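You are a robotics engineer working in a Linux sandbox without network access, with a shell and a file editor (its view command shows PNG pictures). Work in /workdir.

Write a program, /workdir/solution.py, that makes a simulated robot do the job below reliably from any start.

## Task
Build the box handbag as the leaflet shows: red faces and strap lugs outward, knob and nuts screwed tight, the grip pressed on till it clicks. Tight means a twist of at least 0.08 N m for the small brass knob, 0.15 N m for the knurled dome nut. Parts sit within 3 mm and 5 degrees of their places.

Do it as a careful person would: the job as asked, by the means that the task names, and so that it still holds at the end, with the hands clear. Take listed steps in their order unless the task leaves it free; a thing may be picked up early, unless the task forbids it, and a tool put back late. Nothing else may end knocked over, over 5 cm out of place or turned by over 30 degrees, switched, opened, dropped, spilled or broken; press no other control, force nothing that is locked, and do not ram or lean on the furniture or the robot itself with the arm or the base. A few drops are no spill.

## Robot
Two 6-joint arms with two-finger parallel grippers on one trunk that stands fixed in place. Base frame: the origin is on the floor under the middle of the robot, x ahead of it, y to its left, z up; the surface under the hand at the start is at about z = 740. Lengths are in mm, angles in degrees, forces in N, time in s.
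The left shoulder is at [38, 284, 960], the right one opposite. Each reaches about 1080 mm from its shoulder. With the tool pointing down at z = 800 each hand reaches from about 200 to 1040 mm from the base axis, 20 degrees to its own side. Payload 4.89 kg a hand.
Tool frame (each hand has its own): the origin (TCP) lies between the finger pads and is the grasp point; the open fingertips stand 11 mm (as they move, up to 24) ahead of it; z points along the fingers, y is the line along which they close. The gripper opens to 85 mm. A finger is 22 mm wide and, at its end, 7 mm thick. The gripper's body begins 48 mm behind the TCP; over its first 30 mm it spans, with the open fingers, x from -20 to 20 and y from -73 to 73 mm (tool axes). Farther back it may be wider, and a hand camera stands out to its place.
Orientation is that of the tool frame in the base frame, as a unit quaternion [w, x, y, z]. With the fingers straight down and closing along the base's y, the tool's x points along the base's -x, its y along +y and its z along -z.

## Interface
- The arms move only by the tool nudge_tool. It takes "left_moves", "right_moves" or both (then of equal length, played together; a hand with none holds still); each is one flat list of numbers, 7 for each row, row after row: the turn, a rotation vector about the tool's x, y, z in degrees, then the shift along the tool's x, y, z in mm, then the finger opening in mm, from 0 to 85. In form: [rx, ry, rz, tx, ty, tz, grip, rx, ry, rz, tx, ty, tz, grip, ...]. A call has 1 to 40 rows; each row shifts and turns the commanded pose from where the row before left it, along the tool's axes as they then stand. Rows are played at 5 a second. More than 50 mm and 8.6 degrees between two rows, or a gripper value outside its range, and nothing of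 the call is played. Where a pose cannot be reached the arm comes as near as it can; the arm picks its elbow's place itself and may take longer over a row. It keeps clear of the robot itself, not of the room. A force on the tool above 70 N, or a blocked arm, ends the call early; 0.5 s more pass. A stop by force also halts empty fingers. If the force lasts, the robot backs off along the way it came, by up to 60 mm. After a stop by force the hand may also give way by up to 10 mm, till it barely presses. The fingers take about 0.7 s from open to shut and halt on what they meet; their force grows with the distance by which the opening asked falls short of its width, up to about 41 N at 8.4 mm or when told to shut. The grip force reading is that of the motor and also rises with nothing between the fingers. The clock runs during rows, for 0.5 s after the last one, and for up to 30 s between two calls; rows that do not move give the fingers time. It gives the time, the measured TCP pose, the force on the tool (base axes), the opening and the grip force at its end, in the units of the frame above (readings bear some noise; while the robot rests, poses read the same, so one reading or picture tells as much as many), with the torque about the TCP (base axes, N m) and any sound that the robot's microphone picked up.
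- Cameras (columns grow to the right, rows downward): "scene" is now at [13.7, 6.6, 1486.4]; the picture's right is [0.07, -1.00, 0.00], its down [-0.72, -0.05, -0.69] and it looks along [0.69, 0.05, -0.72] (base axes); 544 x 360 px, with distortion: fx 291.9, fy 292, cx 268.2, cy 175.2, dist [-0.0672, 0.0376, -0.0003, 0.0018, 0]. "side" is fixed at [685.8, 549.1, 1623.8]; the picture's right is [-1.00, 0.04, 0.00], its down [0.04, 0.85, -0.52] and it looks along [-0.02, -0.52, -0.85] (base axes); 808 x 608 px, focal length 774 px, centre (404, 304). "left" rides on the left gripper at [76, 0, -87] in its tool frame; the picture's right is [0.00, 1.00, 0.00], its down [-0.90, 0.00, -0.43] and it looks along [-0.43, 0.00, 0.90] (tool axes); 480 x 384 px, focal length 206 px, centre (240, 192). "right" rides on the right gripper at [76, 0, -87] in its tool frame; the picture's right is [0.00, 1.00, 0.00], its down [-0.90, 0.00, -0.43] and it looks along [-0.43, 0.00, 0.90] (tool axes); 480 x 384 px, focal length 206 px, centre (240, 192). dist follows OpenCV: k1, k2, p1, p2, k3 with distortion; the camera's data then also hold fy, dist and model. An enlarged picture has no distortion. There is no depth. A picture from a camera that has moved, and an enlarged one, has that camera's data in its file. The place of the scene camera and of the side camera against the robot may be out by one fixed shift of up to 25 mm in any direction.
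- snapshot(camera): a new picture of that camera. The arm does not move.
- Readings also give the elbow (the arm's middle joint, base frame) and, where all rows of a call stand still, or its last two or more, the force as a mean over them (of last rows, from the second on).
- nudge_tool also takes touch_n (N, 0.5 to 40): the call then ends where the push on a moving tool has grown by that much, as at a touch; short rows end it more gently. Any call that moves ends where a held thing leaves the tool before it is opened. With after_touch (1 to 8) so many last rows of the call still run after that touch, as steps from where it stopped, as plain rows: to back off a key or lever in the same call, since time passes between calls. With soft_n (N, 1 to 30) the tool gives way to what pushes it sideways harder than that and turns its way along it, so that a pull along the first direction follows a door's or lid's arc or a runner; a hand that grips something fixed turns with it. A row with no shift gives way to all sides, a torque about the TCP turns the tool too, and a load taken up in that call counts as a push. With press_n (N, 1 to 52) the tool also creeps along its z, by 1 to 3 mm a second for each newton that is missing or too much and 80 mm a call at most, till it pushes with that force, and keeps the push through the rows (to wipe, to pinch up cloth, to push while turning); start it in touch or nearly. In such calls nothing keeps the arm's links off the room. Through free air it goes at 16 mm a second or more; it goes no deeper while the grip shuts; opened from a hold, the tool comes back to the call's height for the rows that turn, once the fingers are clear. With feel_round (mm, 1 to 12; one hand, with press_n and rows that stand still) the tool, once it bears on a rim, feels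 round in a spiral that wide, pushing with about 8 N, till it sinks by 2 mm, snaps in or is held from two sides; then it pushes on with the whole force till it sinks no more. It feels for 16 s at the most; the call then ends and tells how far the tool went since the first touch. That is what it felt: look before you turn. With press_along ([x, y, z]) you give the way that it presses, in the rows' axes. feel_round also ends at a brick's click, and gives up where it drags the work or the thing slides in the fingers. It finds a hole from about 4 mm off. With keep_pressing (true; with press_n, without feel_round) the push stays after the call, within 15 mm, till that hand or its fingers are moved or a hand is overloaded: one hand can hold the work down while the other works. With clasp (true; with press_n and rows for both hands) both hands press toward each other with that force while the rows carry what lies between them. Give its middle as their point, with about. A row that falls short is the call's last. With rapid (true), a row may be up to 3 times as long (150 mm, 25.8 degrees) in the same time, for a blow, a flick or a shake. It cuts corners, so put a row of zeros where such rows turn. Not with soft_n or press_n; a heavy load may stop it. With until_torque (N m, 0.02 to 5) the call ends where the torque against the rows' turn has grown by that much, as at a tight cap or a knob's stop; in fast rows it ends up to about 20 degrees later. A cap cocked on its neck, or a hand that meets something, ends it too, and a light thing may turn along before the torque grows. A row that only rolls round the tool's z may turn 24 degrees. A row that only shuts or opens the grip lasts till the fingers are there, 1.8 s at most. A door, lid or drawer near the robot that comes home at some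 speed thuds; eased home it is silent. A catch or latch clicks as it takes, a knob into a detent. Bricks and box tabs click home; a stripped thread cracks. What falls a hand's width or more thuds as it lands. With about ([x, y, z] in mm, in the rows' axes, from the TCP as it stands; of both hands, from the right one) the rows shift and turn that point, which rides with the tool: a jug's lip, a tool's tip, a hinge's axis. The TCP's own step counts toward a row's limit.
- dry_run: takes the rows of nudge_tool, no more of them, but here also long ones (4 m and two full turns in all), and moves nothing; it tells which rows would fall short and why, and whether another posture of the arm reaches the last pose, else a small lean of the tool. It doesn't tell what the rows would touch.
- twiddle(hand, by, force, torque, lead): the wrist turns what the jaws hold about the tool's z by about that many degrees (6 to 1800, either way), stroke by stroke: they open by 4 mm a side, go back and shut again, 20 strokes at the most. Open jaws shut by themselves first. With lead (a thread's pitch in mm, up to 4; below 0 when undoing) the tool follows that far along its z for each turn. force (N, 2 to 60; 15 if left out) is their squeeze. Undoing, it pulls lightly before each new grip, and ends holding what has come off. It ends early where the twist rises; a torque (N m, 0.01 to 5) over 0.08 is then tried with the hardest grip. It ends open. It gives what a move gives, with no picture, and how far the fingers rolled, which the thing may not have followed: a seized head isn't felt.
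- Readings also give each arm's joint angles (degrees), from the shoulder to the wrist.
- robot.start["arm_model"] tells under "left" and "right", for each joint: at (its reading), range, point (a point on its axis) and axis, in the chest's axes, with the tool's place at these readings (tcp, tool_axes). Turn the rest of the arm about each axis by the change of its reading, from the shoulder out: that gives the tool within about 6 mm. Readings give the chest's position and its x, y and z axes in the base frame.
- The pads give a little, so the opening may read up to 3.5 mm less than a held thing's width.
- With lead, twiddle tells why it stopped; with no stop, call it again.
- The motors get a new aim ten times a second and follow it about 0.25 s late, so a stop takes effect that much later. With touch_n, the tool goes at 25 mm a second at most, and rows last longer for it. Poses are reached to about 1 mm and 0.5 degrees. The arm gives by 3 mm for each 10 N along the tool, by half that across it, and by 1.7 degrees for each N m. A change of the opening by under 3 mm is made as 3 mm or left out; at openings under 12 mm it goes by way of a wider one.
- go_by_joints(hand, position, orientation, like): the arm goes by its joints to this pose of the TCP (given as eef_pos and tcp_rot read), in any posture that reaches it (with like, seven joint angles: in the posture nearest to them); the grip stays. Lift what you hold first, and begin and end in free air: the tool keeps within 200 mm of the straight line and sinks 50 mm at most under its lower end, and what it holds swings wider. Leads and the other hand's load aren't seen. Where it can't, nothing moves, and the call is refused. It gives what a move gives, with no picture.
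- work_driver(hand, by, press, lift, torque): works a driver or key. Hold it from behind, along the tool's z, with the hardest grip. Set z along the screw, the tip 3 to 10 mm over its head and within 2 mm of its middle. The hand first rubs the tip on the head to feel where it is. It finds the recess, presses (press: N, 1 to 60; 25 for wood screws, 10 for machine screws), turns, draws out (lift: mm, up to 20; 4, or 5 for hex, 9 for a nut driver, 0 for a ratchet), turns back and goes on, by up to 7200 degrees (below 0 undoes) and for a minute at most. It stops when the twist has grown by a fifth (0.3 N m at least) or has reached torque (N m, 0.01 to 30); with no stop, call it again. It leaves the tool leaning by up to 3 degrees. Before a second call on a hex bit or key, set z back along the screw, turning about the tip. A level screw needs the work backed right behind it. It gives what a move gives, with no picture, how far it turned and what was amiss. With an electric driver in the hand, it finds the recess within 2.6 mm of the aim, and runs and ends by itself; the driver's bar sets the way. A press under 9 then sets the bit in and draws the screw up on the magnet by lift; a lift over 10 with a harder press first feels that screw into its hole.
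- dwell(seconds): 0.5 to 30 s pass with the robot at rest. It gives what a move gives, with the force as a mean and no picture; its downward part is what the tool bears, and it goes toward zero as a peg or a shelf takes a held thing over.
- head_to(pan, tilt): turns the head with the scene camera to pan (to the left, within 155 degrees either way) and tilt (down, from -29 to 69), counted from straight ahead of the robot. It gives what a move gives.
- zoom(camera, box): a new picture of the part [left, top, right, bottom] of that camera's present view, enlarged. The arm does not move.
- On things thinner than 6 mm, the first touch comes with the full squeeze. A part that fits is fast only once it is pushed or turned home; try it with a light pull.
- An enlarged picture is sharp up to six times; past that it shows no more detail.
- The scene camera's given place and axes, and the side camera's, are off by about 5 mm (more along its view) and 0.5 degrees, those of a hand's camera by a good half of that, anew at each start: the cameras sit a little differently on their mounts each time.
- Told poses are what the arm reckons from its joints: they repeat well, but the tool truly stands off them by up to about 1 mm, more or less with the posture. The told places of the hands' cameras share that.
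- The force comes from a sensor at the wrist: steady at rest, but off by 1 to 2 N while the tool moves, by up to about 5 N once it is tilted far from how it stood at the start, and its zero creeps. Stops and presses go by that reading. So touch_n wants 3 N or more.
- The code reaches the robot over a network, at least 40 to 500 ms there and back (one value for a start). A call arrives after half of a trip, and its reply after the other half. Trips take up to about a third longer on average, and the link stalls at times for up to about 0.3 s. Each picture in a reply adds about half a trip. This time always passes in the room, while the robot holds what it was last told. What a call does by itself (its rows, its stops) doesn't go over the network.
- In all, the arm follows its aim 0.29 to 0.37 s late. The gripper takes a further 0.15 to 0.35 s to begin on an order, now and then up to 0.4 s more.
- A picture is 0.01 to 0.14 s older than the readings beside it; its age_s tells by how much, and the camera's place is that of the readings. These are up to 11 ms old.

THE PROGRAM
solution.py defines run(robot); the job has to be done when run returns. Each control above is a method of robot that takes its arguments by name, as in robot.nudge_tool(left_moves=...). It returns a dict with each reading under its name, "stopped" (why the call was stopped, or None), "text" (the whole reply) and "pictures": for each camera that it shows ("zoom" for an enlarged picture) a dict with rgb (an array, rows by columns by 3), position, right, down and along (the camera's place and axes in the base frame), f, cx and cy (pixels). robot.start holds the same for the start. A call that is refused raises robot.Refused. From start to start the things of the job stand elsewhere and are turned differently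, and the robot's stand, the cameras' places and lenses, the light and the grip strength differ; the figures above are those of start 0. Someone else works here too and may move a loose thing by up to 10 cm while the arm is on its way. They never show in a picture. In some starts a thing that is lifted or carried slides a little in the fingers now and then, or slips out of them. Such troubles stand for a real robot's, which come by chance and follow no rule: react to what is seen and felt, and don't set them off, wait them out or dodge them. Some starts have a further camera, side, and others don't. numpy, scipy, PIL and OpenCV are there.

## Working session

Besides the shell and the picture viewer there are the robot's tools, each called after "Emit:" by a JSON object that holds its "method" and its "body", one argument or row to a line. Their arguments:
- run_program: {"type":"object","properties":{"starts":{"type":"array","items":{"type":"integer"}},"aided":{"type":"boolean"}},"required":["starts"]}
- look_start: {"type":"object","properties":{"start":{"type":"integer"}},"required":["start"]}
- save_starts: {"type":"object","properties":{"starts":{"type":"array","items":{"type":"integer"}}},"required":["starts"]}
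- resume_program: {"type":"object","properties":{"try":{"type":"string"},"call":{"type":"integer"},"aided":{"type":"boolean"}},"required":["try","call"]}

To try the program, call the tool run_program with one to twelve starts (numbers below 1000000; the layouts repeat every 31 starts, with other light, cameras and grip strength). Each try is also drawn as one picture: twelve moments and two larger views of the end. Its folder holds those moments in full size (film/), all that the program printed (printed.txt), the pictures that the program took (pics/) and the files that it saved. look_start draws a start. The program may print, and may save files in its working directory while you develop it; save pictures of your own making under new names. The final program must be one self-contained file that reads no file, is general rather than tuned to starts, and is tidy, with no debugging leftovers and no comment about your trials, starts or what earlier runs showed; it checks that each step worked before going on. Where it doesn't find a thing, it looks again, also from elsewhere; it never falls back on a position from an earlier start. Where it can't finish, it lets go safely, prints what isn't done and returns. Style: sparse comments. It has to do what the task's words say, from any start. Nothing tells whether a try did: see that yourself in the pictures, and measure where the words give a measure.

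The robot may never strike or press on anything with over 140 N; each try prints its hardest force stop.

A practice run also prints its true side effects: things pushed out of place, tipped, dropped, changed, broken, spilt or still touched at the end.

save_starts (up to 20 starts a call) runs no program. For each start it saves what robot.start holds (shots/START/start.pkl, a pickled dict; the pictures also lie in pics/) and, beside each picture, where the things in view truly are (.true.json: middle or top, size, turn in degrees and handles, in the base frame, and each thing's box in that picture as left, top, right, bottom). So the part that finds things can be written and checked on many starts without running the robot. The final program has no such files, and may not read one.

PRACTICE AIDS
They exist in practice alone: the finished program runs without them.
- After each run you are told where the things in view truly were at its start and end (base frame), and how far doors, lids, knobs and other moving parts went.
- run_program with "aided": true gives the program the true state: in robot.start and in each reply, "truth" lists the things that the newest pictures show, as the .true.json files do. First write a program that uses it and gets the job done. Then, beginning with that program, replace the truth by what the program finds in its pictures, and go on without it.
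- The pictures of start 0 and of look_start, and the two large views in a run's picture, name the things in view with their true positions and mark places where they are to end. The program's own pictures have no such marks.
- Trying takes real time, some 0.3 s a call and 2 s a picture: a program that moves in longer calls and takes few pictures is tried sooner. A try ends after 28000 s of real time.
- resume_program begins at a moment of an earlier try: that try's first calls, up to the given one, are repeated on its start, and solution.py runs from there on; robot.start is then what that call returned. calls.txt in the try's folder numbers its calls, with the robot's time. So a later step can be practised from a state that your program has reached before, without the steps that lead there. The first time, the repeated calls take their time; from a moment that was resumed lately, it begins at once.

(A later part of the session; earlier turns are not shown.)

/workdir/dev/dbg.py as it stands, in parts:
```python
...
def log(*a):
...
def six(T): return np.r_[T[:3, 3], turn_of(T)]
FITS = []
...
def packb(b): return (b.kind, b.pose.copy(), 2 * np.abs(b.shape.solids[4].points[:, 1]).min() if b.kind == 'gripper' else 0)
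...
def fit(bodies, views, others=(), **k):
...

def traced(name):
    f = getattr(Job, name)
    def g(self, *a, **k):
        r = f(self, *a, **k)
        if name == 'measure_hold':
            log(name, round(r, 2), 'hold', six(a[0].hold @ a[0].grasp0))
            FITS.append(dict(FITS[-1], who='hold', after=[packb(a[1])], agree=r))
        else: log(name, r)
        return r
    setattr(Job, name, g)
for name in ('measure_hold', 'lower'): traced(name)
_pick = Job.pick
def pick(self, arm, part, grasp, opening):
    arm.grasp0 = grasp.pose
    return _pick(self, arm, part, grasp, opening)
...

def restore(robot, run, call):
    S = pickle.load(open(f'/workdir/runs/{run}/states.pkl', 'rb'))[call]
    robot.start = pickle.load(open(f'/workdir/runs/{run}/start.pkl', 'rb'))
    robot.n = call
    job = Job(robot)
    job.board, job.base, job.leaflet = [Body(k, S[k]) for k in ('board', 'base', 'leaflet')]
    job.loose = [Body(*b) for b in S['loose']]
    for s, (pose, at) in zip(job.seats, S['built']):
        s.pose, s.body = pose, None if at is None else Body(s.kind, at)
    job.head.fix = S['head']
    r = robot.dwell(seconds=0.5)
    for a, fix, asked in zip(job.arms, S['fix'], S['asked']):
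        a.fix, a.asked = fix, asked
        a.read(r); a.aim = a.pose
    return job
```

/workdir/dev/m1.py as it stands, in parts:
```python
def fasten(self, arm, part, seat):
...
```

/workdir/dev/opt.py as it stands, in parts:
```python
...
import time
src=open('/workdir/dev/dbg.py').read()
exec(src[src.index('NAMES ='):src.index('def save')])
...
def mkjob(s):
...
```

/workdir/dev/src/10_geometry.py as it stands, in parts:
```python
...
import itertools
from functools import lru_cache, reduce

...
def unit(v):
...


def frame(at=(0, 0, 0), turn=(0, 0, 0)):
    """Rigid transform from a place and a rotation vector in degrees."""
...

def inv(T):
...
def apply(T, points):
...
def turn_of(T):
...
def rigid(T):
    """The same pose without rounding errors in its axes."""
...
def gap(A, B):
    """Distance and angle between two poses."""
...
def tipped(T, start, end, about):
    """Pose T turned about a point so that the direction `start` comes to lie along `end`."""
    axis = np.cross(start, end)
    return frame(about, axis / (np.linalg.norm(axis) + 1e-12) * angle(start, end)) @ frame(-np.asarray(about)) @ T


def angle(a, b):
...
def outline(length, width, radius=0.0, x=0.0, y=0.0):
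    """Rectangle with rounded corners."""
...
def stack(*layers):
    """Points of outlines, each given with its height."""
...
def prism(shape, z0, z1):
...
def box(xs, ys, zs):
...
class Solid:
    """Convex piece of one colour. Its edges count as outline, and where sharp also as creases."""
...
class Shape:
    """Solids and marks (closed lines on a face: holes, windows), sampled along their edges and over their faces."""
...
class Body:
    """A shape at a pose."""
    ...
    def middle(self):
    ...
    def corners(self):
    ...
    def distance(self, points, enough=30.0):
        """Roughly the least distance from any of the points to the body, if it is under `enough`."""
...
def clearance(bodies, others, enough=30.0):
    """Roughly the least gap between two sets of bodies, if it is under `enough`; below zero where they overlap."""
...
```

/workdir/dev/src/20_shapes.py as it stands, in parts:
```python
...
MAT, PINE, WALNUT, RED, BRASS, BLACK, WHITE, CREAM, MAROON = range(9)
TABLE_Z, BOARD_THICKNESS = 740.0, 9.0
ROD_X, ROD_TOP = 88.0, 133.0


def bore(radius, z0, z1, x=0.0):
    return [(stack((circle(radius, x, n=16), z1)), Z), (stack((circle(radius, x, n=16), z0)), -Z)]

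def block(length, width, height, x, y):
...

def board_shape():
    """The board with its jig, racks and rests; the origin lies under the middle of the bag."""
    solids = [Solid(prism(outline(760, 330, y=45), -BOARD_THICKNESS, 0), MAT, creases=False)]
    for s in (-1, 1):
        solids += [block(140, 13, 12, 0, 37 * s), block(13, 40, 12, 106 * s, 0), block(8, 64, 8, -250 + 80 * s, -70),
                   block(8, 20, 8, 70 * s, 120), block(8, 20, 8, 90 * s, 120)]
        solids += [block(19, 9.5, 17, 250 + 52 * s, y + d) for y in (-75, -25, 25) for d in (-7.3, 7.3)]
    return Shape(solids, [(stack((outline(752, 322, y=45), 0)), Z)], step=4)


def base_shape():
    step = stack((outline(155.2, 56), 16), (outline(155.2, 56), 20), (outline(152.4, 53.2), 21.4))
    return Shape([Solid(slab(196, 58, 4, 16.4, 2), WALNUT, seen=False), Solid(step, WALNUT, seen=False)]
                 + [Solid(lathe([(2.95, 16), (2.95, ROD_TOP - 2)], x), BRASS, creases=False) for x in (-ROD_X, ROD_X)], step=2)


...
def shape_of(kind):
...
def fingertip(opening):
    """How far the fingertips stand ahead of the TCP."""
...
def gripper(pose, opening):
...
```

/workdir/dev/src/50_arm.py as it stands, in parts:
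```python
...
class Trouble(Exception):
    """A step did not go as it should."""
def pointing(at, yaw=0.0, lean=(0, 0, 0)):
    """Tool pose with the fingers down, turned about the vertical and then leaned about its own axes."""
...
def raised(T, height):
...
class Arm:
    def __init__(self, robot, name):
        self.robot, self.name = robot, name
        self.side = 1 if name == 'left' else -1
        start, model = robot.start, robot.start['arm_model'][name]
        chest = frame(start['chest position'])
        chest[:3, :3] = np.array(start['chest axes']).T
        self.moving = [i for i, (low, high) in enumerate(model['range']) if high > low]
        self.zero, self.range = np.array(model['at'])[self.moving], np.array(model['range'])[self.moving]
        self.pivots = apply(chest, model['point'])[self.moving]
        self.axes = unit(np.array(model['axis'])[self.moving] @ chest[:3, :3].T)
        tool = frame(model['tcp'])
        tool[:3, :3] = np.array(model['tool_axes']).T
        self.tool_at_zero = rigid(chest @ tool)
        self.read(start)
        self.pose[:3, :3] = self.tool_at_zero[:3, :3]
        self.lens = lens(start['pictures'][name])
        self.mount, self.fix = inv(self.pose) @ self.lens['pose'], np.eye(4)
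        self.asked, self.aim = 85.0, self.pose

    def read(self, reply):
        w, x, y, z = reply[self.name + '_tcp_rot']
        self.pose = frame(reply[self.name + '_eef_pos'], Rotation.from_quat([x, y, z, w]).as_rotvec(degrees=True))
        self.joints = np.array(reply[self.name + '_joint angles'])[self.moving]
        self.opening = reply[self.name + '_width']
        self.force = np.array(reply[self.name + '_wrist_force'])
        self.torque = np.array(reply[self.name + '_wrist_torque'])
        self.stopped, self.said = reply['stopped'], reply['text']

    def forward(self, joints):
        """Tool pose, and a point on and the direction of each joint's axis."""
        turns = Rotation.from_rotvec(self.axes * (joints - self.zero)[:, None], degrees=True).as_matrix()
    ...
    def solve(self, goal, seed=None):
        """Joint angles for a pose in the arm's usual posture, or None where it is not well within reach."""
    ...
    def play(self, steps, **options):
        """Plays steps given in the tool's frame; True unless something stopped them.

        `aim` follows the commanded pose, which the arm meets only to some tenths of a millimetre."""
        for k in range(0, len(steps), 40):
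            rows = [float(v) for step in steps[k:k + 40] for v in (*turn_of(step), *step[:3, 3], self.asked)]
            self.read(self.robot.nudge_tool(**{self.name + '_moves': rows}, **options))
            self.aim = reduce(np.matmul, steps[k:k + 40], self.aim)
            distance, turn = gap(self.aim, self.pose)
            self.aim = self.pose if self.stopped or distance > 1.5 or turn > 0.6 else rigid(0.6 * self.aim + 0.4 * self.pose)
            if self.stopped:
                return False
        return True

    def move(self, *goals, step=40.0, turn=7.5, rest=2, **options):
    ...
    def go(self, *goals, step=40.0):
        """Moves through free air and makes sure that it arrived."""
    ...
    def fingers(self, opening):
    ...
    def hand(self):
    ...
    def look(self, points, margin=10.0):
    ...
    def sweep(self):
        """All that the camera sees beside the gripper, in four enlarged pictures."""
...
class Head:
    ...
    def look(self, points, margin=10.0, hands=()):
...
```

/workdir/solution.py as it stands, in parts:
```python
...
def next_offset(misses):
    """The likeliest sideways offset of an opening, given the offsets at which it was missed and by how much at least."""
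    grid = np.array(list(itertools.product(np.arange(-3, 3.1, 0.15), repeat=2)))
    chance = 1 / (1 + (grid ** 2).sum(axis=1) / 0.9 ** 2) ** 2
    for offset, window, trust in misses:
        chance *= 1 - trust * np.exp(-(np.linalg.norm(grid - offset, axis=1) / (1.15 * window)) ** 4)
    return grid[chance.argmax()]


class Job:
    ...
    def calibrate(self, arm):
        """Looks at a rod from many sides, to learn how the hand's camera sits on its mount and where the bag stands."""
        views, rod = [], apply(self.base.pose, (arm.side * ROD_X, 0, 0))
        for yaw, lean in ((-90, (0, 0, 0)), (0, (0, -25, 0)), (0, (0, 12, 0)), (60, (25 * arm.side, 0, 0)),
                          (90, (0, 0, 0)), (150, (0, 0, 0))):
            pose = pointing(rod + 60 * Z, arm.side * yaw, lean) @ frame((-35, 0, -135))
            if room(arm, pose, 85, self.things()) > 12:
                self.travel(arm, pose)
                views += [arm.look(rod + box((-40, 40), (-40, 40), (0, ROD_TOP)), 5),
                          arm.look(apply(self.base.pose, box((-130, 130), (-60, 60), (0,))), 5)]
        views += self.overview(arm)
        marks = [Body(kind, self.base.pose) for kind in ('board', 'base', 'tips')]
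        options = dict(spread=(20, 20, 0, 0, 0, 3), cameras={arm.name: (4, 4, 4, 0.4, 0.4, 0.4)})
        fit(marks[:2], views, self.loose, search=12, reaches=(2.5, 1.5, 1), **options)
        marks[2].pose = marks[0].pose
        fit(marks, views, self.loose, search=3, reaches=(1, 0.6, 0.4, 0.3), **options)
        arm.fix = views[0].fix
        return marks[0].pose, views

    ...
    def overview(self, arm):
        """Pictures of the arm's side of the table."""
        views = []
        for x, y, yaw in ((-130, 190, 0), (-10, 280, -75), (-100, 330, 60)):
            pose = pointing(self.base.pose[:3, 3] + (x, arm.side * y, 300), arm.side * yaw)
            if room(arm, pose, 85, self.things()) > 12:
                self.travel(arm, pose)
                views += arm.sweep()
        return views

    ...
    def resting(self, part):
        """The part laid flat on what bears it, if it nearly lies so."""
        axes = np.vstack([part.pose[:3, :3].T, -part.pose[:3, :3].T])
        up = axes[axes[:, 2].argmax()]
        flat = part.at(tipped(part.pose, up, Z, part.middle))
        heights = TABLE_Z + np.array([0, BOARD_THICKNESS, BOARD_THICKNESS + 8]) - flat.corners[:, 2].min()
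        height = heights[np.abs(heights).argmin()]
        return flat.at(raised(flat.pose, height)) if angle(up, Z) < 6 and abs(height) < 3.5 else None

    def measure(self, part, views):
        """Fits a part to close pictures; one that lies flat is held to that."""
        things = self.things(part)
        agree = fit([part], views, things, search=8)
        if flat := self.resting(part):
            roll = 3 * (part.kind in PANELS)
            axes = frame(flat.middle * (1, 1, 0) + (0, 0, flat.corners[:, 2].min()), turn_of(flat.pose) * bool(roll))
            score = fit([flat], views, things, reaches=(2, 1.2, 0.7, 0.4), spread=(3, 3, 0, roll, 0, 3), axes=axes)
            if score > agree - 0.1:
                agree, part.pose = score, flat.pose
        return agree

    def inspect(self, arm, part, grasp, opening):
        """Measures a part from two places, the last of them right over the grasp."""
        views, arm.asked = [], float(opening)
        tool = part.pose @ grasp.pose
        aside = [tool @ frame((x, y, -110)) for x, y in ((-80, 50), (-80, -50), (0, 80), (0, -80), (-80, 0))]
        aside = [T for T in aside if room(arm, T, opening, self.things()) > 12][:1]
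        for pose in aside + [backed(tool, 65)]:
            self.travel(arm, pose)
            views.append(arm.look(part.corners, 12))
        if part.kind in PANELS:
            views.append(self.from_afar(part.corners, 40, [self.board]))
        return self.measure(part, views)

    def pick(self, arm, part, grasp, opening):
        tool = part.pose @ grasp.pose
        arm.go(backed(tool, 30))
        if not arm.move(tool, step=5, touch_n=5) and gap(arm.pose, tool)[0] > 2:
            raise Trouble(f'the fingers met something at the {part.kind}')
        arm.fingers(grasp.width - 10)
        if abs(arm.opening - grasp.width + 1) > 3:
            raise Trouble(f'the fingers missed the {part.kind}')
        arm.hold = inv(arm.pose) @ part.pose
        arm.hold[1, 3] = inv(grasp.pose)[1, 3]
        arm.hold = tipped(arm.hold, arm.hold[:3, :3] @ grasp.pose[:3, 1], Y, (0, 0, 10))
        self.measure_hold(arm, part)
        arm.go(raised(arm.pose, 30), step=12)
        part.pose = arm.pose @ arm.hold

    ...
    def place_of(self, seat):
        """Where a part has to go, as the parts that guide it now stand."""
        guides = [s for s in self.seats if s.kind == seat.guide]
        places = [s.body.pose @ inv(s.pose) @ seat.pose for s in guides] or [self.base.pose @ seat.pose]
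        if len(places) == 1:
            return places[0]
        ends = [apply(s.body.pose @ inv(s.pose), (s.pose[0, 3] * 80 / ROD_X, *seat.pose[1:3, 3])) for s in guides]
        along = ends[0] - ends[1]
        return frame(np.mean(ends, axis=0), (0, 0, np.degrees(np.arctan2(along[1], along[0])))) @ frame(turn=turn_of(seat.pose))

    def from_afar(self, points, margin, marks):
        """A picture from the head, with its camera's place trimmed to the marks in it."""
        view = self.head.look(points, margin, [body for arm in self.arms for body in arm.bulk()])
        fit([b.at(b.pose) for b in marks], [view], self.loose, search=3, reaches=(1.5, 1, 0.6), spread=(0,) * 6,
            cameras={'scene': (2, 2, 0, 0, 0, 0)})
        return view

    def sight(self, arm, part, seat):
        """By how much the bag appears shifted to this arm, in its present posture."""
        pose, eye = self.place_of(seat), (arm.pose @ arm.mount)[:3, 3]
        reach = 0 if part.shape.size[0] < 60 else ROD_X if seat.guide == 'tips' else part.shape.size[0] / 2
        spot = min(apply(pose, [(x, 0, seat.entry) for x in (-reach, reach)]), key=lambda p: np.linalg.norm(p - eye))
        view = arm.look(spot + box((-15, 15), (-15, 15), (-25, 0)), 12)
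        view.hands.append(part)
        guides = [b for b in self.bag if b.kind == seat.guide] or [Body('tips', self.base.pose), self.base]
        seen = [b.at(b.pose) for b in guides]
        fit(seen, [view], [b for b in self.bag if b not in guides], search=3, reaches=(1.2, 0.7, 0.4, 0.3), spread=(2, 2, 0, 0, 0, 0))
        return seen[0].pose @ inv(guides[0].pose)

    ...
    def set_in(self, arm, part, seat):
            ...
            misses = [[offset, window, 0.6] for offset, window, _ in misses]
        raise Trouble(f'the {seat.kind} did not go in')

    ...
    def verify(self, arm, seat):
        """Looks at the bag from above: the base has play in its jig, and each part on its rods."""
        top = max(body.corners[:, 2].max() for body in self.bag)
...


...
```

```bash
cd /workdir; cp -r dev/src dev/src_old1; cat > dev/src/60_planning.py <<'EOF'


# ---------------------------------------------------------------- planning

def spots(xs, y, z):
    return [(x, y, z) for x in xs]


def all_round(width, *heights):
    return [(frame(turn=(0, 0, a))[:3, 0], width, [(0, 0, z) for z in heights], (3.5, -1)) for a in range(0, 180, 15)]


def panel_pinches(height, z, depth):
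    return [(Y, 4, spots((0, 20, -20), 0, z), (depth,)), (Z, height, spots((40, -40, 60, -60, 15, -15), 0, height / 2), (0.8,))]


# Where the fingers can close on a part: along which line, its width there, spots for the pads (best first),
# and how far the fingertips may reach past such a spot.
PINCHES = {
    'end': [(X, 20, [(0, 0, 66), (0, 10, 66), (0, -10, 66), (0, 0, 16)], (10, 4)),
            (Y, 58, [(0, 0, 66), (0, 0, 41), (0, 0, 16)], (7, 1))],
    'divider': panel_pinches(68, 56, 10),
    'badge': panel_pinches(76, 70, 7),
    'pocket': panel_pinches(76, 70, 7),
    'rim': [(Y, 58, spots((0, 20, -20, 45, -45, 70, -70), 0, 4), (6, 2.5, -1)),
            (Z, 8, spots((40, -40), 22, 4) + spots((40, -40), -22, 4), (6,))],
    'top': [(Y, 46, spots((0, 20, -20, 45, -45), 0, 8), (5, 1.5, -1)), (Z, 11, spots((40, -40), 0, 5.5), (0,))],
    'lug': [(Y, 22, spots((3, 12), 0, 2), (3.5, 0.8)), (X, 38.7, [(10.65, 0, 2)], (3.5, 0.8))],
    'handle': [(Y, 7.8, spots((0, 12, -12, 22, -22), 0, 56.3), (12,)), (Z, 7.8, spots((22, -22), 0, 56.3), (6, 2.7))],
    'grip': [(Y, 18, spots((0, 12, -12), 0, 8), (6, 0)), (X, 56, [(0, 0, 8)], (6, 0, -2))],
    'collar': all_round(17.2, 5.1, 2.5),
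    'knob': all_round(17.8, 6, 3.5, 9),
    'nut': all_round(20.8, 5.5, 3, 8),
}


class Grasp:
    """A tool pose in a part's frame. An upright one comes straight from the part's top, near its middle."""

    def __init__(self, closing, width, spot, toward, depth, cost):
        self.width, self.cost, self.toward = width, cost, toward
        self.upright = toward[2] < -0.999 and abs(spot[0]) <= 20
        self.pose = np.eye(4)
        self.pose[:3] = np.array([np.cross(closing, toward), closing, toward, spot + (depth - fingertip(width)) * toward]).T

    def lowest(self, pose):
        """Height of the lowest corner of the fingertips, with the part at a pose."""
        half = self.width / 2
        return apply(pose @ self.pose, box((-11, 11), (-half - 7.5, half + 7.5), (fingertip(self.width),)))[:, 2].min()


@lru_cache(None)
def grasps_of(kind):
    found = []
    for k, (closing, width, places, depths) in enumerate(PINCHES[kind]):
        first = Y if abs(closing[2]) > 0.5 else Z
        for turn in range(0, 360, 15):
            toward = frame(turn=closing * turn)[:3, :3] @ first
            found += [Grasp(sign * closing, width, np.array(spot), toward, depth, 2 * i + 3 * j + 6 * k * (kind not in ROUND))
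                      for i, spot in enumerate(places) for j, depth in enumerate(depths) for sign in (1, -1)]
    return found


def backed(pose, distance):
    return pose @ frame((0, 0, -distance))


def room(arm, pose, opening, obstacles, seed=None, load=()):
    """How much room the arm and its load have at a pose; far below zero where it cannot get there."""
    joints = arm.solve(pose, seed)
    if joints is None:
        return -99.0
    least = clearance([gripper(pose, opening), *load], obstacles)
    links = arm.links(joints)
    return min([least] + [body.distance(links, 100) - 65 for body in obstacles])


def finger_room(pose, width, obstacles):
    """Room for the fingers to come round something and shut, and the opening that gives it."""
    ground = [b for b in obstacles if b.kind in ('table', 'board')]
    others = [b for b in obstacles if b not in ground]
    best, shut = (-99.0, width), min(5 * clearance([gripper(pose, width)], ground), clearance([gripper(pose, width)], others))
    for opening in np.minimum(width + np.array((16, 9, 6)), 85) if shut > 1 else ():
        least = min(shut, 5 * clearance([gripper(pose, opening)], ground),
                    clearance([gripper(backed(pose, d), opening) for d in (0, 25, 60)], others))
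        if least > best[0] + 1:
            best = least, opening
        if least > 4.5:
            break
    return best


def reaches(arm, poses, obstacles):
    """Whether the arm gets to all the poses with its links clear."""
    joints = [arm.solve(pose) for pose in poses]
    return all(j is not None and all(b.distance(arm.links(j), 100) > 70 for b in obstacles) for j in joints)


def route(arm, goal, obstacles):
    """Waypoints to a goal, raised as little as gives room all the way."""
    opening, heights = max(arm.opening, arm.asked), (40, 80, 130, 190, 260)

    def room_at(T):
        return room(arm, T, opening, obstacles, arm.joints, [arm.load.at(T @ arm.hold)] if arm.load else [])

    def free(a, b, need):
        return all(room_at(T) > need for T in arm.between(a, b, 25, 15))

    def lifts(T):
        need, found = min(room_at(T) - 1, 10), []
        for foot in [T] + [backed(T, d) for d in (40, 80) if T[2, 2] > -0.98 and free(T, backed(T, d), need)]:
            chain = [T, foot] if foot is not T else [T]
            found.append(chain)
            for height in heights:
                if not free(chain[-1], raised(foot, height), need):
                    break
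                chain = chain + [raised(foot, height)]
                found.append(chain[:2 if foot is not T else 1] + chain[-1:])
        return [chain for chain in found if room_at(chain[-1]) > 10]

    if free(arm.pose, goal, 10):
        return [goal]
    pairs = sorted(itertools.product(lifts(arm.pose), lifts(goal)), key=lambda p: p[0][-1][2, 3] + p[1][-1][2, 3])
    for inward in (0, 120):
        for out, back in pairs:
            between = arm.between(out[-1], back[-1], 25, 15)
            way = [out[-1]] + [frame((-inward, 0, 0)) @ between[len(between) // 2]] * bool(inward) + [back[-1]]
            if all(free(a, b, 10) for a, b in zip(way, way[1:])):
                return out[1:-1] + way + back[-2::-1]
    raise Trouble(f'no free way for the {arm.name} hand')


class Seat:
    """A part's place in the bag's frame.

    `entry` is the height over it at which the part may first touch; `guide` is the kind of part that it fits to."""

    def __init__(self, kind, at, yaw, entry, guide='tips'):
        self.kind, self.entry, self.guide = kind, entry, guide
        turns = range(0, 360, 15) if kind in ROUND else (0, 180) if kind in REVERSIBLE else (0,)
        self.poses = [frame(at, (0, 0, yaw + turn)) for turn in turns]
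        self.pose, self.body = self.poses[0], None


def leaflet_steps():
    def pair(kind, z):
        return [Seat(kind, (ROD_X, 0, z), 0, ROD_TOP - z), Seat(kind, (-ROD_X, 0, z), 180, ROD_TOP - z)]

    return [*pair('end', 16), Seat('divider', (0, 0, 21), 0, 77, 'end'),
            Seat('badge', (0, 21, 21), 0, 77, 'end'), Seat('pocket', (0, -21, 21), 180, 77, 'end'),
            Seat('rim', (0, 0, 98), 0, ROD_TOP - 98), Seat('top', (0, 0, 101), 0, 5, 'rim'),
            Seat('knob', (0, 0, 112), 0, 7, 'top'), *pair('lug', 106), *pair('collar', 110),
            Seat('handle', (0, 0, 120), 0, ROD_TOP - 120), *pair('nut', 124), Seat('grip', (0, 0, 169), 0, 11, 'handle')]


class Bench:
    """What stands where, and what the arms can do among it."""

    def __init__(self, arms):
        self.arms, self.seats, self.loose = arms, leaflet_steps(), []
        self.table = Body('table', frame((0, 0, TABLE_Z)))
        self.board = self.base = self.leaflet = None

    @property
    def bag(self):
        return [self.base] + [seat.body for seat in self.seats if seat.body]

    def things(self, *but):
        return [b for b in [self.table, self.board, self.leaflet, *self.bag, *self.loose] if b and b not in but]

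    def other(self, arm):
        return self.arms[arm is self.arms[0]]

    def takes(self, part, wanted, things):
        """Ways (arm, grasp, opening) to take a part by a wanted grasp: the best first, the tight ones last."""
        ways, tight = [], []
        for grasp in filter(wanted, grasps_of(part.kind)):
            tool = part.pose @ grasp.pose
            if tool[2, 2] < -0.64 and abs(tool[2, 1]) < 0.42 and grasp.lowest(part.pose) > TABLE_Z + 0.9:
                ways.append((grasp.cost + angle(tool[:3, 2], -Z) / 10 + 20 * abs(tool[2, 1]), grasp, tool))
        for _, grasp, tool in sorted(ways, key=lambda way: way[0]):
            space, opening = finger_room(tool, grasp.width, things)
            if space > 1 and clearance([gripper(tool, grasp.width + 4)], [part]) > 0:
                for arm in sorted(self.arms, key=lambda arm: -arm.side * part.middle[1]):
                    if reaches(arm, (tool, backed(tool, 65), raised(tool, 40)), things):
                        if space > 4.5:
                            yield arm, grasp, opening
                        else:
                            tight.append((-space, arm, grasp, opening))
        yield from (way[1:] for way in sorted(tight, key=lambda way: round(way[0])))

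    def seat_for(self, arm, grasp, part, seat):
        """The way round in which the arm can best bring a part to its seat by this grasp, if it can."""
        best, bag = (np.inf, None), self.bag
        around = self.things(part, *bag)
        for pose in seat.poses if grasp.upright else ():
            tool = self.base.pose @ pose @ grasp.pose
            across = np.degrees(np.arctan2(*(pose @ grasp.pose)[:2, 1])) % 180
            if seat.kind == 'nut' and min(across, 180 - across) > 1:
                continue
            joints = [arm.solve(T) for T in (tool, raised(tool, seat.entry + 25))]
            if any(j is None for j in joints) or abs(joints[0][5]) >= best[0] or seat.kind in SCREWED and abs(joints[0][5]) > 110:
                continue
            if (clearance([gripper(tool, grasp.width + 6)], bag) > 0.5
                    and min(room(arm, raised(tool, h), grasp.width + 8, around) for h in (0, 40)) > 5):
                best = abs(joints[0][5]), pose
        return best[1]

    def free_places(self, part, up):
        """Poses on the board, with that side of the part up and room round it; the nearest first."""
        if part.kind in PANELS and up[2] > 0.5:
            places = [self.board.pose @ frame((RACK_X, y, 0), (0, 0, yaw)) for y in RACK_YS for yaw in (0, 180)]
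            yield from (T for T in places if clearance([part.at(T)], [b for b in self.loose if b is not part]) > 12)
            return
        lying = tipped(np.eye(4), up, Z, (0, 0, 0)) @ frame(-part.shape.middle)
        lying = raised(lying, -apply(lying, part.shape.corners)[:, 2].min())
        around = [Body('fittings', self.board.pose), self.leaflet] + [b for b in self.loose if b is not part]
        grid = [self.board.pose @ frame((x, y, 0)) for x in range(-330, 331, 30) for y in range(-80, 171, 30)]
        grid.sort(key=lambda T: np.linalg.norm(T[:3, 3] - part.middle) + 0.5 * abs(T[1, 3]))
        for margin in (29, 12):
            for place, yaw in itertools.product(grid, range(0, 360, 45)):
                body = part.at(place @ frame(turn=(0, 0, yaw)) @ lying)
                on_board = (np.abs(apply(inv(self.board.pose), body.corners)[:, :2] - (0, 45)) < (360, 140)).all()
                if on_board and clearance([body], around) > margin and clearance([body], self.bag, 80) > 45 + margin:
                    yield body.pose

    def place_for(self, arm, grasp, part, up, seat=None):
        """Where the arm can put the part down with that side up; with a seat, so that it can go on from there."""
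        things = self.things(part)
        for pose in itertools.islice(self.free_places(part, up), 120):
            drop = max(0, self.board.pose[2, 3] + 1.3 - grasp.lowest(pose))
            if drop > (8 if part.kind in ROUND else 4.5):
                return None
            tool = raised(pose, drop) @ grasp.pose
            if (finger_room(tool, grasp.width, things)[0] > 4.5 and reaches(arm, (tool, backed(tool, 65), raised(tool, 40)), things)
                    and (seat is None or self.way_in(part.at(pose), seat, things))):
                return pose
        return None

    def way_in(self, part, seat, things):
        """A way (arm, grasp, opening, seat pose) to take a part and set it straight in."""
        for arm, grasp, opening in itertools.islice(self.takes(part, lambda grasp: grasp.upright, things), 40):
            if (pose := self.seat_for(arm, grasp, part, seat)) is not None:
                return arm, grasp, opening, pose
        return None

    def meeting(self, giver, given, taken, part):
        """A pose of the part in the air at which the other arm can take it over."""
        taker, things = self.other(giver), self.things(part)
        down, across = unit(given.toward + taken.toward), unit(given.toward - taken.toward)
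        turn = np.eye(4)
        turn[:3, :3] = np.array([-Z, -giver.side * Y, np.cross(Z, giver.side * Y)]).T @ [down, across, np.cross(down, across)]
        for z, yaw in itertools.product((130, 210), (0, 25, -25, 50, -50)):
            at = apply(self.board.pose, (0, 130, z))
            pose = frame(at, (0, 0, yaw)) @ turn @ frame(-part.shape.middle)
            first, second = pose @ given.pose, pose @ taken.pose
            if min(room(giver, T, 85, things, load=[part.at(pose)]) for T in (first, backed(first, 60))) > 15:
                links = [Body('link', frame(point)) for point in giver.links(giver.solve(first))]
                if min(room(taker, T, taken.width + 16, things + links) for T in (second, backed(second, 65))) > 15:
                    return pose
        return None
EOF
python3 - <<'EOF'
def sub(f,a,b,n=1):
    s=open(f).read(); assert a in s,(f,a); open(f,'w').write(s.replace(a,b,n))
f='/workdir/dev/src/20_shapes.py'
sub(f,'''ROD_X, ROD_TOP = 88.0, 133.0
''','''ROD_X, ROD_TOP = 88.0, 133.0
RACK_X, RACK_YS = 250.0, (25.0, -25.0, -75.0)
ROUND, SCREWED, PANELS = ('collar', 'knob', 'nut'), ('knob', 'nut'), ('divider', 'badge', 'pocket')
REVERSIBLE = ('divider', 'rim', 'top', 'handle', 'grip')
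''')
s=open(f).read()
a=s.index('def board_shape'); b=s.index('def base_shape')
s=s[:a]+'''def fittings_shape():
    """The jig, the rack and the rests on the board."""
    solids = []
    for s in (-1, 1):
        solids += [block(140, 13, 12, 0, 37 * s), block(13, 40, 12, 106 * s, 0), block(8, 64, 8, -250 + 80 * s, -70),
                   block(8, 20, 8, 70 * s, 120), block(8, 20, 8, 90 * s, 120)]
        solids += [block(19, 9.5, 17, RACK_X + 52 * s, y + d) for y in RACK_YS for d in (-7.3, 7.3)]
    return Shape(solids, step=4)


def board_shape():
    """The origin lies under the middle of the bag."""
    plate = Solid(prism(outline(760, 330, y=45), -BOARD_THICKNESS, 0), MAT, creases=False)
    return Shape([plate] + shape_of('fittings').solids, [(stack((outline(752, 322, y=45), 0)), Z)], step=4)


'''+s[b:]
open(f,'w').write(s)
f='/workdir/dev/src/50_arm.py'
sub(f,'''        self.read(start)
''','''        self.load = self.hold = self.grasp = None
        self.read(start)
''')
sub(f,'''        self.stopped, self.said = reply['stopped'], reply['text']
''','''        self.stopped, self.said = reply['stopped'], reply['text']
        if self.load:
            self.load.pose = self.pose @ self.hold
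''')
sub(f,'''            if self.stopped:
                return False
''','''            if self.load and self.opening < self.grasp.width - 3.4:
                lost, self.load = self.load, None
                raise Trouble(f'the {lost.kind} slipped out of the fingers')
            if self.stopped:
                return False
''')
sub('/workdir/dev/src/10_geometry.py','import lru_cache, reduce','import lru_cache, partial, reduce')
sub('/workdir/dev/src/10_geometry.py','''    axis = np.cross(start, end)
''','''    axis = np.cross(start, end) if angle(start, end) < 179.9 else np.cross(start, np.eye(3)[np.abs(start).argmin()])
''')
EOF
cat > dev/src/70_job.py <<'EOF'


# ---------------------------------------------------------------- the job

def refit(trial, views, others, axes):
    return fit([trial], views, others, reaches=(2.5, 1.5, 0.8, 0.4, 0.3), spread=(3, 1, 3, 0.5, 5, 1), axes=axes)


def next_offset(misses):
    """The likeliest sideways offset of an opening, given the offsets at which it was missed and by how much at least."""
    grid = np.array(list(itertools.product(np.arange(-3, 3.1, 0.15), repeat=2)))
    chance = 1 / (1 + (grid ** 2).sum(axis=1) / 0.9 ** 2) ** 2
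    for offset, window, trust in misses:
        chance *= 1 - trust * np.exp(-(np.linalg.norm(grid - offset, axis=1) / (1.15 * window)) ** 4)
    return grid[chance.argmax()]


class Job(Bench):
    def __init__(self, robot):
        super().__init__([Arm(robot, 'left'), Arm(robot, 'right')])
        self.robot, self.head = robot, Head(robot)

    # ------------------------------------------------------------ getting about

    def carry(self, arm, goal):
        arm.go(*route(arm, goal, self.things(arm.load) + self.other(arm).bulk()))

    def park(self, arm):
        goal = pointing((380, arm.side * 470, 1100))
        if gap(arm.pose, goal)[0] > 20:
            self.carry(arm, goal)

    def travel(self, arm, goal):
        self.park(self.other(arm))
        self.carry(arm, goal)

    # ------------------------------------------------------------ looking

    def calibrate(self, arm):
        """Looks at a rod from many sides, to learn how the hand's camera sits on its mount and where the bag stands."""
        views, rod = [], apply(self.base.pose, (arm.side * ROD_X, 0, 0))
        for yaw, lean in ((-90, (0, 0, 0)), (0, (0, -25, 0)), (0, (0, 12, 0)), (60, (25 * arm.side, 0, 0)),
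                          (90, (0, 0, 0)), (150, (0, 0, 0))):
            pose = pointing(rod + 60 * Z, arm.side * yaw, lean) @ frame((-35, 0, -135))
            if room(arm, pose, 85, self.things()) > 12:
                self.travel(arm, pose)
                views += [arm.look(rod + box((-40, 40), (-40, 40), (0, ROD_TOP)), 5),
                          arm.look(apply(self.base.pose, box((-130, 130), (-60, 60), (0,))), 5)]
        views += self.overview(arm)
        marks = [Body(kind, self.base.pose) for kind in ('board', 'base', 'tips')]
        options = dict(spread=(20, 20, 0, 0, 0, 3), cameras={arm.name: (4, 4, 4, 0.4, 0.4, 0.4)})
        fit(marks[:2], views, self.loose, search=12, reaches=(2.5, 1.5, 1), **options)
        marks[2].pose = marks[0].pose
        fit(marks, views, self.loose, search=3, reaches=(1, 0.6, 0.4, 0.3), **options)
        arm.fix = views[0].fix
        return marks[0].pose, views

    def calibrate_head(self):
        views = [self.head.look(apply(self.base.pose, box(xs, (-120, 210), (0, ROD_TOP))), 5, self.bulk())
                 for xs in ((-380, -100), (-140, 140), (100, 380))]
        marks = [Body(kind, self.base.pose) for kind in ('board', 'base', 'tips')]
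        options = dict(spread=(0,) * 6, cameras={'scene': (15, 15, 15, 0.5, 0.5, 0.5)})
        fit(marks[:2], views, self.loose, search=30, reaches=(8, 5, 3, 2, 1.2), **options)
        fit(marks, views, self.loose, reaches=(2, 1.2, 0.7, 0.5), **options)
        self.head.fix = views[0].fix

    def bulk(self):
        return [body for arm in self.arms for body in arm.bulk()]

    def overview(self, arm):
        """Pictures of the arm's side of the table."""
        views = []
        for x, y, yaw in ((-130, 190, 0), (-10, 280, -75), (-100, 330, 60)):
            pose = pointing(self.base.pose[:3, 3] + (x, arm.side * y, 300), arm.side * yaw)
            if room(arm, pose, 85, self.things()) > 12:
                self.travel(arm, pose)
                views += arm.sweep()
        return views

    def from_afar(self, points, margin, marks):
        """A picture from the head, with its camera's place trimmed to the marks in it."""
        view = self.head.look(points, margin, self.bulk())
        fit([b.at(b.pose) for b in marks], [view], self.loose, search=3, reaches=(1.5, 1, 0.6), spread=(0,) * 6,
            cameras={'scene': (2, 2, 0, 0, 0, 0)})
        return view

    def resting(self, part):
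        """The part laid flat on what bears it, if it nearly lies so."""
        axes = np.vstack([part.pose[:3, :3].T, -part.pose[:3, :3].T])
        up = axes[axes[:, 2].argmax()]
        flat = part.at(tipped(part.pose, up, Z, part.middle))
        heights = TABLE_Z + np.array([0, BOARD_THICKNESS, BOARD_THICKNESS + 8]) - flat.corners[:, 2].min()
        height = heights[np.abs(heights).argmin()]
        return flat.at(raised(flat.pose, height)) if angle(up, Z) < 6 and abs(height) < 4 else None

    def measure(self, part, views):
        """Fits a part to close pictures; one that lies flat is held to that."""
        things = self.things(part)
        agree = fit([part], views, things, search=8)
        if flat := self.resting(part):
            racked = part.kind in PANELS and abs(flat.pose[2, 2]) > 0.9
            axes = frame(flat.middle * (1, 1, 0) + (0, 0, flat.corners[:, 2].min()), turn_of(flat.pose) * racked)
            score = fit([flat], views, things, reaches=(2, 1.2, 0.7, 0.4), spread=(3, 3, 0, 3 * racked, 0, 3), axes=axes)
            if score > agree - 0.12 or racked:
                agree, part.pose = score, flat.pose
        return agree

    def inspect(self, arm, part, grasp, opening):
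        """Measures a part from two places, the last of them right over the grasp."""
        views, arm.asked = [], float(opening)
        tool = part.pose @ grasp.pose
        aside = [tool @ frame((x, y, -110)) for x, y in ((-80, 50), (-80, -50), (0, 80), (0, -80), (-80, 0))]
        aside = [T for T in aside if room(arm, T, opening, self.things()) > 12][:1]
        for pose in aside + [backed(tool, 65)]:
            self.travel(arm, pose)
            views.append(arm.look(part.corners, 12))
        if part.kind in PANELS:
            views.append(self.from_afar(part.corners, 40, [self.board]))
        return self.measure(part, views)

    def measure_hold(self, arm, afar=()):
        """Measures how the load sits in the fingers; with a view from afar, also whether it has slid."""
        part = arm.load
        views = [arm.look(np.vstack([part.corners, part.corners - 8 * Z]), 5), *afar]
        part.pose = arm.pose @ arm.hold
        spread = (2, 1, 0, 0.5 * (part.kind in ('end', 'rim')), 0, 1 * (part.kind not in ROUND))
        agree = fit([part], views, self.bag, reaches=(1.5, 1, 0.6, 0.4, 0.3), spread=spread, axes=arm.pose)
        unslid = part.pose
        for slide, pitch in itertools.product((0, 3, 6, 9, 13), (0, -4, 4, -9, 9)) if afar else ():
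            trial = part.at(raised(arm.pose @ frame(turn=(0, pitch, 0)) @ arm.hold, -slide))
            score = refit(trial, views, self.bag, arm.pose)
            if score > agree + 0.04 and np.abs(trial.corners - apply(unslid, part.shape.corners)).max() > 1.8:
                agree, part.pose = score, trial.pose
        arm.hold = inv(arm.pose) @ part.pose
        return agree

    # ------------------------------------------------------------ taking and putting down

    def close_on(self, arm, part, grasp):
        tool = part.pose @ grasp.pose
        arm.go(backed(tool, 30))
        if not arm.move(tool, step=5, touch_n=5) and gap(arm.pose, tool)[0] > 2:
            raise Trouble(f'the fingers met something at the {part.kind}')
        arm.fingers(grasp.width - 10)
        if abs(arm.opening - grasp.width + 0.7) > 2.5:
            raise Trouble(f'the fingers missed the {part.kind}')
        arm.load, arm.grasp, hold = part, grasp, inv(arm.pose) @ part.pose
        hold = frame((0, -apply(inv(arm.pose), tool[:3, 3])[1], 0)) @ hold
        arm.hold = tipped(hold, hold[:3, :3] @ grasp.pose[:3, 1], Y, (0, 0, 10))

    def take(self, arm, part, grasp, opening):
        self.inspect(arm, part, grasp, opening)
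        self.close_on(arm, part, grasp)
        self.measure_hold(arm)
        arm.go(raised(arm.pose, 30), step=12)

    def let_go(self, arm, gap=8):
        arm.load = None
        arm.fingers(arm.grasp.width + gap)

    def put_down(self, arm, pose):
        part, tool = arm.load, pose @ inv(arm.hold)
        self.carry(arm, raised(tool, 35))
        arm.move(raised(tool, -3), step=2.5, rest=0, touch_n=4)
        arm.move(raised(arm.pose, 0.6))
        self.let_go(arm, 9)
        part.pose = pose
        arm.go(backed(arm.pose, 60), step=15)

    def hand_over(self, giver, grasp, pose):
        taker, part = self.other(giver), giver.load
        self.carry(giver, pose @ inv(giver.hold))
        taker.asked = min(grasp.width + 16, 85.0)
        self.carry(taker, backed(part.pose @ grasp.pose, 65))
        views = [arm.look(part.corners, 12) for arm in self.arms]
        for view in views:
            view.hands = [arm.hand() for arm in self.arms]
        fit([part], views, search=6)
        self.close_on(taker, part, grasp)
        self.let_go(giver, 12)
        giver.go(backed(giver.pose, 60), step=15)
        self.park(giver)
        self.measure_hold(taker)

    # ------------------------------------------------------------ setting in

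    def place_of(self, seat):
        """Where a part has to go, as the parts that guide it now stand."""
        guides = [s for s in self.seats if s.kind == seat.guide]
        places = [s.body.pose @ inv(s.pose) @ seat.pose for s in guides] or [self.base.pose @ seat.pose]
        if len(places) == 1:
            return places[0]
        ends = [apply(s.body.pose @ inv(s.pose), (s.pose[0, 3] * 80 / ROD_X, *seat.pose[1:3, 3])) for s in guides]
        along = ends[0] - ends[1]
        return frame(np.mean(ends, axis=0), (0, 0, np.degrees(np.arctan2(along[1], along[0])))) @ frame(turn=turn_of(seat.pose))

    def sight(self, arm, seat):
        """By how much the bag appears shifted to this arm, in its present posture."""
        pose, eye, length = self.place_of(seat), (arm.pose @ arm.mount)[:3, 3], arm.load.shape.size[0]
        reach = 0 if length < 60 else ROD_X if seat.guide == 'tips' else length / 2
        spot = min(apply(pose, [(x, 0, seat.entry) for x in (-reach, reach)]), key=lambda p: np.linalg.norm(p - eye))
        view = arm.look(spot + box((-15, 15), (-15, 15), (-25, 0)), 12)
        view.hands.append(arm.load)
        guides = [b for b in self.bag if b.kind == seat.guide] or [Body('tips', self.base.pose), self.base]
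        seen = [b.at(b.pose) for b in guides]
        fit(seen, [view], [b for b in self.bag if b not in guides], search=3, reaches=(1.2, 0.7, 0.4, 0.3), spread=(2, 2, 0, 0, 0, 0))
        return seen[0].pose @ inv(guides[0].pose)

    def aim_at(self, arm, seat):
        """Brings the load beside its seat and looks at both; returns where the seat appears to this arm."""
        part = arm.load
        aside = (-45, 0, 0) if part.shape.size[0] < 60 and seat.kind != 'grip' else (0, 45, 0)
        over = raised(self.place_of(seat), seat.entry + 22) @ inv(arm.hold)
        self.carry(arm, next((T for T in (over @ frame(aside), over @ frame((0, -45, 0)))
                              if room(arm, T, arm.opening, self.things(part), load=[part.at(T @ arm.hold)]) > 11), over))
        shift = self.sight(arm, seat)
        marks = [b.at(shift @ b.pose) for b in [Body('tips', self.base.pose), *self.bag]]
        self.measure_hold(arm, [self.from_afar(np.vstack([part.corners, self.base.corners]), 10, marks)])
        return shift @ self.place_of(seat)

    def lower(self, arm, pose, seat):
        """Lowers the load toward a pose till something bears it; returns how high it then stands over that pose.

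        A panel goes into its slots one corner first. Long parts are lowered more gently, as they turn in the fingers."""
        tool = pose @ inv(arm.hold)
        step, force = (1.1, 3.5) if arm.load.shape.size[0] > 100 else (1.8, 6)
        if seat.kind in PANELS and arm.pose[2, 3] - tool[2, 3] > seat.entry:
            tilted = [raised(pose, seat.entry + h) @ frame((82 + x, 0, 0), (0, pitch, 0)) @ frame((-82, 0, 0)) @ inv(arm.hold)
                      for x, h, pitch in ((-1.4, 3, 3), (-1.4, -4.5, 3), (0.8, -4.5, 3), (0.8, -5, 0))]
            arm.move(tilted[0], step=5)
            if not arm.move(*tilted[1:], step=step, turn=0.4, rest=0, touch_n=force):
                return seat.entry
        gentle = seat.entry - 15 * (seat.kind not in PANELS)
        for floor, step, force in ((seat.entry + 3, 5, 6), (gentle, step, force), (6, 5, 7), (-3, 2, 6)):
            goal = raised(tool, max(floor, -3))
            if goal[2, 3] < arm.pose[2, 3] - 1 and not arm.move(goal, step=step, rest=0, touch_n=force):
                break
        return arm.pose[2, 3] - tool[2, 3]

    def set_in(self, arm, seat):
        """Lowers the load into its seat, lifting it and trying a little aside where it catches."""
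        home = {'end': 3.5, 'top': 3.4, 'knob': 99, 'nut': 99, 'grip': 99}.get(seat.kind, 7)
        misses = []
        for _ in range(4):
            pose, offset = self.aim_at(arm, seat), next_offset(misses)
            arm.go(frame((*offset, seat.entry + 14)) @ pose @ inv(arm.hold), step=15)
            for _ in range(3 if seat.kind in PANELS else 8):
                left = self.lower(arm, frame((*offset, 0)) @ pose, seat)
                if left < home:
                    return
                at_entry = left > seat.entry - 4
                misses.append((offset if seat.kind in PANELS else (arm.load.pose - pose)[:2, 3], 1.3 if at_entry else 0.5, 0.93))
                offset = next_offset(misses)
                arm.move(raised(arm.pose, 5 if at_entry else 2), frame((*offset, left + 4)) @ pose @ inv(arm.hold), step=3)
            arm.go(raised(arm.pose, seat.entry + 12 - left), step=8)
            misses = [(offset, window, 0.6) for offset, window, _ in misses]
        raise Trouble(f'the {seat.kind} did not go in')

    def mount(self, arm, seat, pose):
        part, seat.pose = arm.load, pose
        self.set_in(arm, seat)
        if seat.kind in ('knob', 'nut', 'grip'):
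            self.fasten(arm, seat)
        self.let_go(arm)
        self.loose.remove(part)
        seat.body = part.at(self.place_of(seat))
        arm.go(raised(arm.pose, 60), step=15)
        self.verify(arm, seat)

    def verify(self, arm, seat):
        """Looks at the bag from above: the base has play in its jig, and each part on its rods."""
        top = max(body.corners[:, 2].max() for body in self.bag)
        centre = self.base.pose[:3, 3] * (1, 1, 0) + (0, 0, top + 60)
        poses = [pointing(centre, yaw) @ frame((x, 0, 0)) for x in (-40, 0, 30) for yaw in (0, 180)]
        self.travel(arm, next(T for T in poses if room(arm, T, arm.opening, self.things()) > 12))
        views = [arm.look(apply(self.base.pose, box((x - 30, x + 30), (-30, 30), (80, ROD_TOP))), 5) for x in (-ROD_X, ROD_X)]
        marks = [Body(kind, self.base.pose) for kind in ('tips', 'base')]
        if fit(marks, views, self.bag[1:], search=3, reaches=(1.2, 0.7, 0.4, 0.3), spread=(2, 2, 0, 0, 0, 1)) > 0.6:
            motion = marks[0].pose @ inv(self.base.pose)
            for body in self.bag:
                body.pose = rigid(motion @ body.pose)
        views.append(arm.look(seat.body.corners, 8))
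        for body in [s.body for s in self.seats if s is seat or s.body and s.kind == 'end' and not self.seats[5].body]:
            fit([body], views, self.things(), reaches=(1.2, 0.7, 0.4, 0.3), spread=(1, 1, 0, 0, 0, 2))

    # ------------------------------------------------------------ what to do next

    def onward(self, arm, grasp, part, seat):
        """The step that sets a held part in, or puts it down ready for that."""
        if (pose := self.seat_for(arm, grasp, part, seat)) is not None:
            return partial(self.mount, arm, seat, pose)
        if grasp.toward[2] < -0.7 and part.kind not in PANELS and (pose := self.place_for(arm, grasp, part, Z, seat)) is not None:
            return partial(self.put_down, arm, pose)
        return None

    def passes(self, arm, grasp, part, seat):
        """Steps by which the other arm takes a held part over and goes on with it."""
        holding = [gripper(backed(grasp.pose, d), min(grasp.width + 12, 85)) for d in (0, 40)]
        choice = [g for g in grasps_of(part.kind) if (g.upright or g.toward[2] < -0.7 and part.kind not in PANELS)
                  and 60 < angle(g.toward, grasp.toward) < 136]
        for taken in sorted(choice, key=lambda g: g.cost + 10 * (not g.upright) + abs(angle(g.toward, grasp.toward) - 90) / 10):
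            if (clearance([gripper(backed(taken.pose, d), min(taken.width + 16, 85)) for d in (0, 40)], holding) > 9
                    and (pose := self.meeting(arm, grasp, taken, part)) is not None
                    and (step := self.onward(self.other(arm), taken, part, seat))):
                return [partial(self.hand_over, arm, taken, pose), step]
        return None

    def plan(self, part, seat, things):
        """Steps that bring a part into its seat, or at least nearer to lying ready for that."""
        def ways(wanted, count):
            for arm, grasp, opening in itertools.islice(self.takes(part, wanted, things), count):
                yield arm, grasp, partial(self.take, arm, part, grasp, opening)

        if way := self.way_in(part, seat, things):
            arm, grasp, opening, pose = way
            return [partial(self.take, arm, part, grasp, opening), partial(self.mount, arm, seat, pose)]
        for arm, grasp, take in ways(lambda g: g.toward[2] < -0.7 and part.kind not in PANELS, 40):
            if step := self.onward(arm, grasp, part, seat):
                return [take, step]
        for arm, grasp, take in ways(lambda g: part.shape.radius > 70, 16):
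            if steps := self.passes(arm, grasp, part, seat):
                return [take, *steps]
        for arm, grasp, take in ways(lambda g: part.pose[2, 2] < -0.3 and 0.2 < g.toward[2] < 0.72, 40):
            if (pose := self.place_for(arm, grasp, part, unit(-grasp.toward * (1, 1, 0)))) is not None:
                return [take, partial(self.put_down, arm, pose)]
        return None

    def clear_way(self, part, seat):
        """Steps that move a neighbour aside which keeps the hands from a part."""
        near = [b for b in self.loose if b is not part and b.kind not in PANELS and clearance([part], [b], 90) < 90]
        for body in sorted(near, key=lambda b: clearance([part], [b], 90)):
            if self.plan(part, seat, self.things(part, body)) and not self.burdens(body):
                up = np.round(body.pose[2, :3]) if abs(body.pose[2, :3]).max() > 0.9 else Z
                for arm, grasp, opening in itertools.islice(self.takes(body, lambda g: g.toward @ up < -0.7, self.things(body)), 20):
                    if (pose := self.place_for(arm, grasp, body, up)) is not None:
                        return [partial(self.take, arm, body, grasp, opening), partial(self.put_down, arm, pose)]
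        return None

    def burdens(self, part):
        """Loose parts that lie on this one."""
        lifted = [part.at(raised(part.pose, h)) for h in (5, 10, 20)]
        return [b for b in self.loose if b is not part and clearance(lifted, [b]) < min(-1.5, clearance([part], [b]) - 0.5)]

    def advance(self, seat):
        """Does the next thing toward filling a seat."""
        parts = sorted((p for p in self.loose if p.kind == seat.kind), key=lambda p: gap(p.pose, self.place_of(seat))[0])
        plans = itertools.chain((self.plan(p, seat, self.things(p)) for p in parts if not self.burdens(p)),
                                (self.clear_way(p, seat) for p in parts))
        steps = next(filter(None, plans), None)
        if not steps:
            raise Trouble(f'found no way to take the {seat.kind}')
        for step in steps:
            step()
EOF
python3 - <<'EOF'
s=open('/workdir/dev/dbg.py').read()
a=s.index('def traced'); b=s.index('def restore')
s=s[:a]+'''def traced(name):
    f = getattr(Job, name)
    def g(self, *a, **k):
        if name in ('take', 'put_down', 'hand_over', 'mount'): log('DO', name, a[0].name, *[x.kind if hasattr(x, 'kind') else six(x.pose if hasattr(x, 'pose') else x).round() if not np.isscalar(x) else x for x in a[1:]])
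        r = f(self, *a, **k)
        if name == 'measure_hold':
            log(name, round(r, 2), 'hold', six(a[0].hold @ a[0].grasp.pose))
            if FITS: FITS.append(dict(FITS[-1], who='hold', after=[packb(a[0].load)], agree=r))
        elif r is not None: log(name, np.round(r, 2))
        return r
    setattr(Job, name, g)
for name in ('measure_hold', 'lower', 'take', 'put_down', 'hand_over', 'mount'): traced(name)

'''+s[b:]
open('/workdir/dev/dbg.py','w').write(s)
s=open('/workdir/dev/opt.py').read()
a=s.index('def one'); 
s=s[:a]+'''class Fake:
    def __init__(self,start): self.start=start
def execute(job,steps,seat,out):
    for st in steps:
        n=st.func.__name__;a=st.args
        if n=='take': part=a[1];out.append(f'{a[0].name[0]}{angle((part.pose@a[2].pose)[:3,2],-Z):.0f}')
        if n=='hand_over': out.append('H')
        if n=='put_down': part.pose=a[1];out.append('P:'+part.kind)
        if n=='mount': seat.pose=a[2];job.loose.remove(part);seat.body=part.at(job.place_of(seat))
def fill(job,seat):
    out=[];t=time.time()
    for _ in range(5):
        parts=sorted((p for p in job.loose if p.kind==seat.kind),key=lambda p:gap(p.pose,job.place_of(seat))[0])
        plans=itertools.chain((job.plan(p,seat,job.things(p)) for p in parts if not job.burdens(p)),(job.clear_way(p,seat) for p in parts))
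        steps=next(filter(None,plans),None)
        if not steps: out.append('FAIL'+str([(p.middle-job.base.pose[:3,3]).round() for p in parts]));break
        execute(job,steps,seat,out)
        if seat.body: break
    if not seat.body: seat.body=Body(seat.kind,job.place_of(seat))
    return out,time.time()-t
def one(s):
    job,T=mkjob(s); res=[]
    for seat in job.seats:
        out,t=fill(job,seat)
        if len(out)>1 or 'FAIL' in out[0] or t>4: res.append(f'{seat.kind}[{" ".join(out)} {t:.0f}s]')
    return s,*res
if __name__=='__main__':
    from multiprocessing import Pool
    for r in Pool(2).imap(one,range(20)): print(*r)
'''
open('/workdir/dev/opt.py','w').write(s)
EOF
export OMP_NUM_THREADS=1 OPENBLAS_NUM_THREADS=1; time python3 dev/opt.py
```

```text
0 top[r0 P:top r0 2s]
1
2 rim[r15 P:rim l0 2s] collar[r15 P:collar r0 4s]
3 knob[l15 P:knob l0 4s] nut[l15 P:nut r0 4s]
4 collar[l30 P:collar l0 6s]
5 collar[FAIL[array([133.,  50.,  -4.])] 2s] nut[r15 P:nut r0 6s] grip[r15 P:grip l0 1s]
6 collar[r15 P:collar l0 2s] nut[l30 P:nut l0 9s]
7 knob[r15 P:knob l0 2s]
8 knob[l15 P:knob l0 2s]
9 collar[r15 P:collar r0 3s] nut[r15 P:nut r0 3s]
10 collar[l15 P:collar l0 2s]
11 knob[r15 P:knob r0 3s] collar[l15 P:collar l0 2s] nut[r15 P:nut r15 P:nut r0 3s]
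12 knob[r15 P:knob l0 3s] nut[r15 P:nut r0 2s]
13 knob[r15 P:knob l0 3s]
14 knob[r15 P:knob l0 3s]
15 nut[l15 P:nut l0 3s] nut[r15 P:nut l0 2s] grip[l15 P:grip l0 1s]
16 collar[r15 P:collar r0 1s]
17 knob[l15 P:knob l0 3s]
18 knob[r15 P:knob r0 3s] collar[FAIL[] 0s] nut[r15 P:nut r0 8s]
19 nut[l15 P:nut l0 11s]
real	1m20.294s
user	2m34.136s
sys	0m0.270s
```

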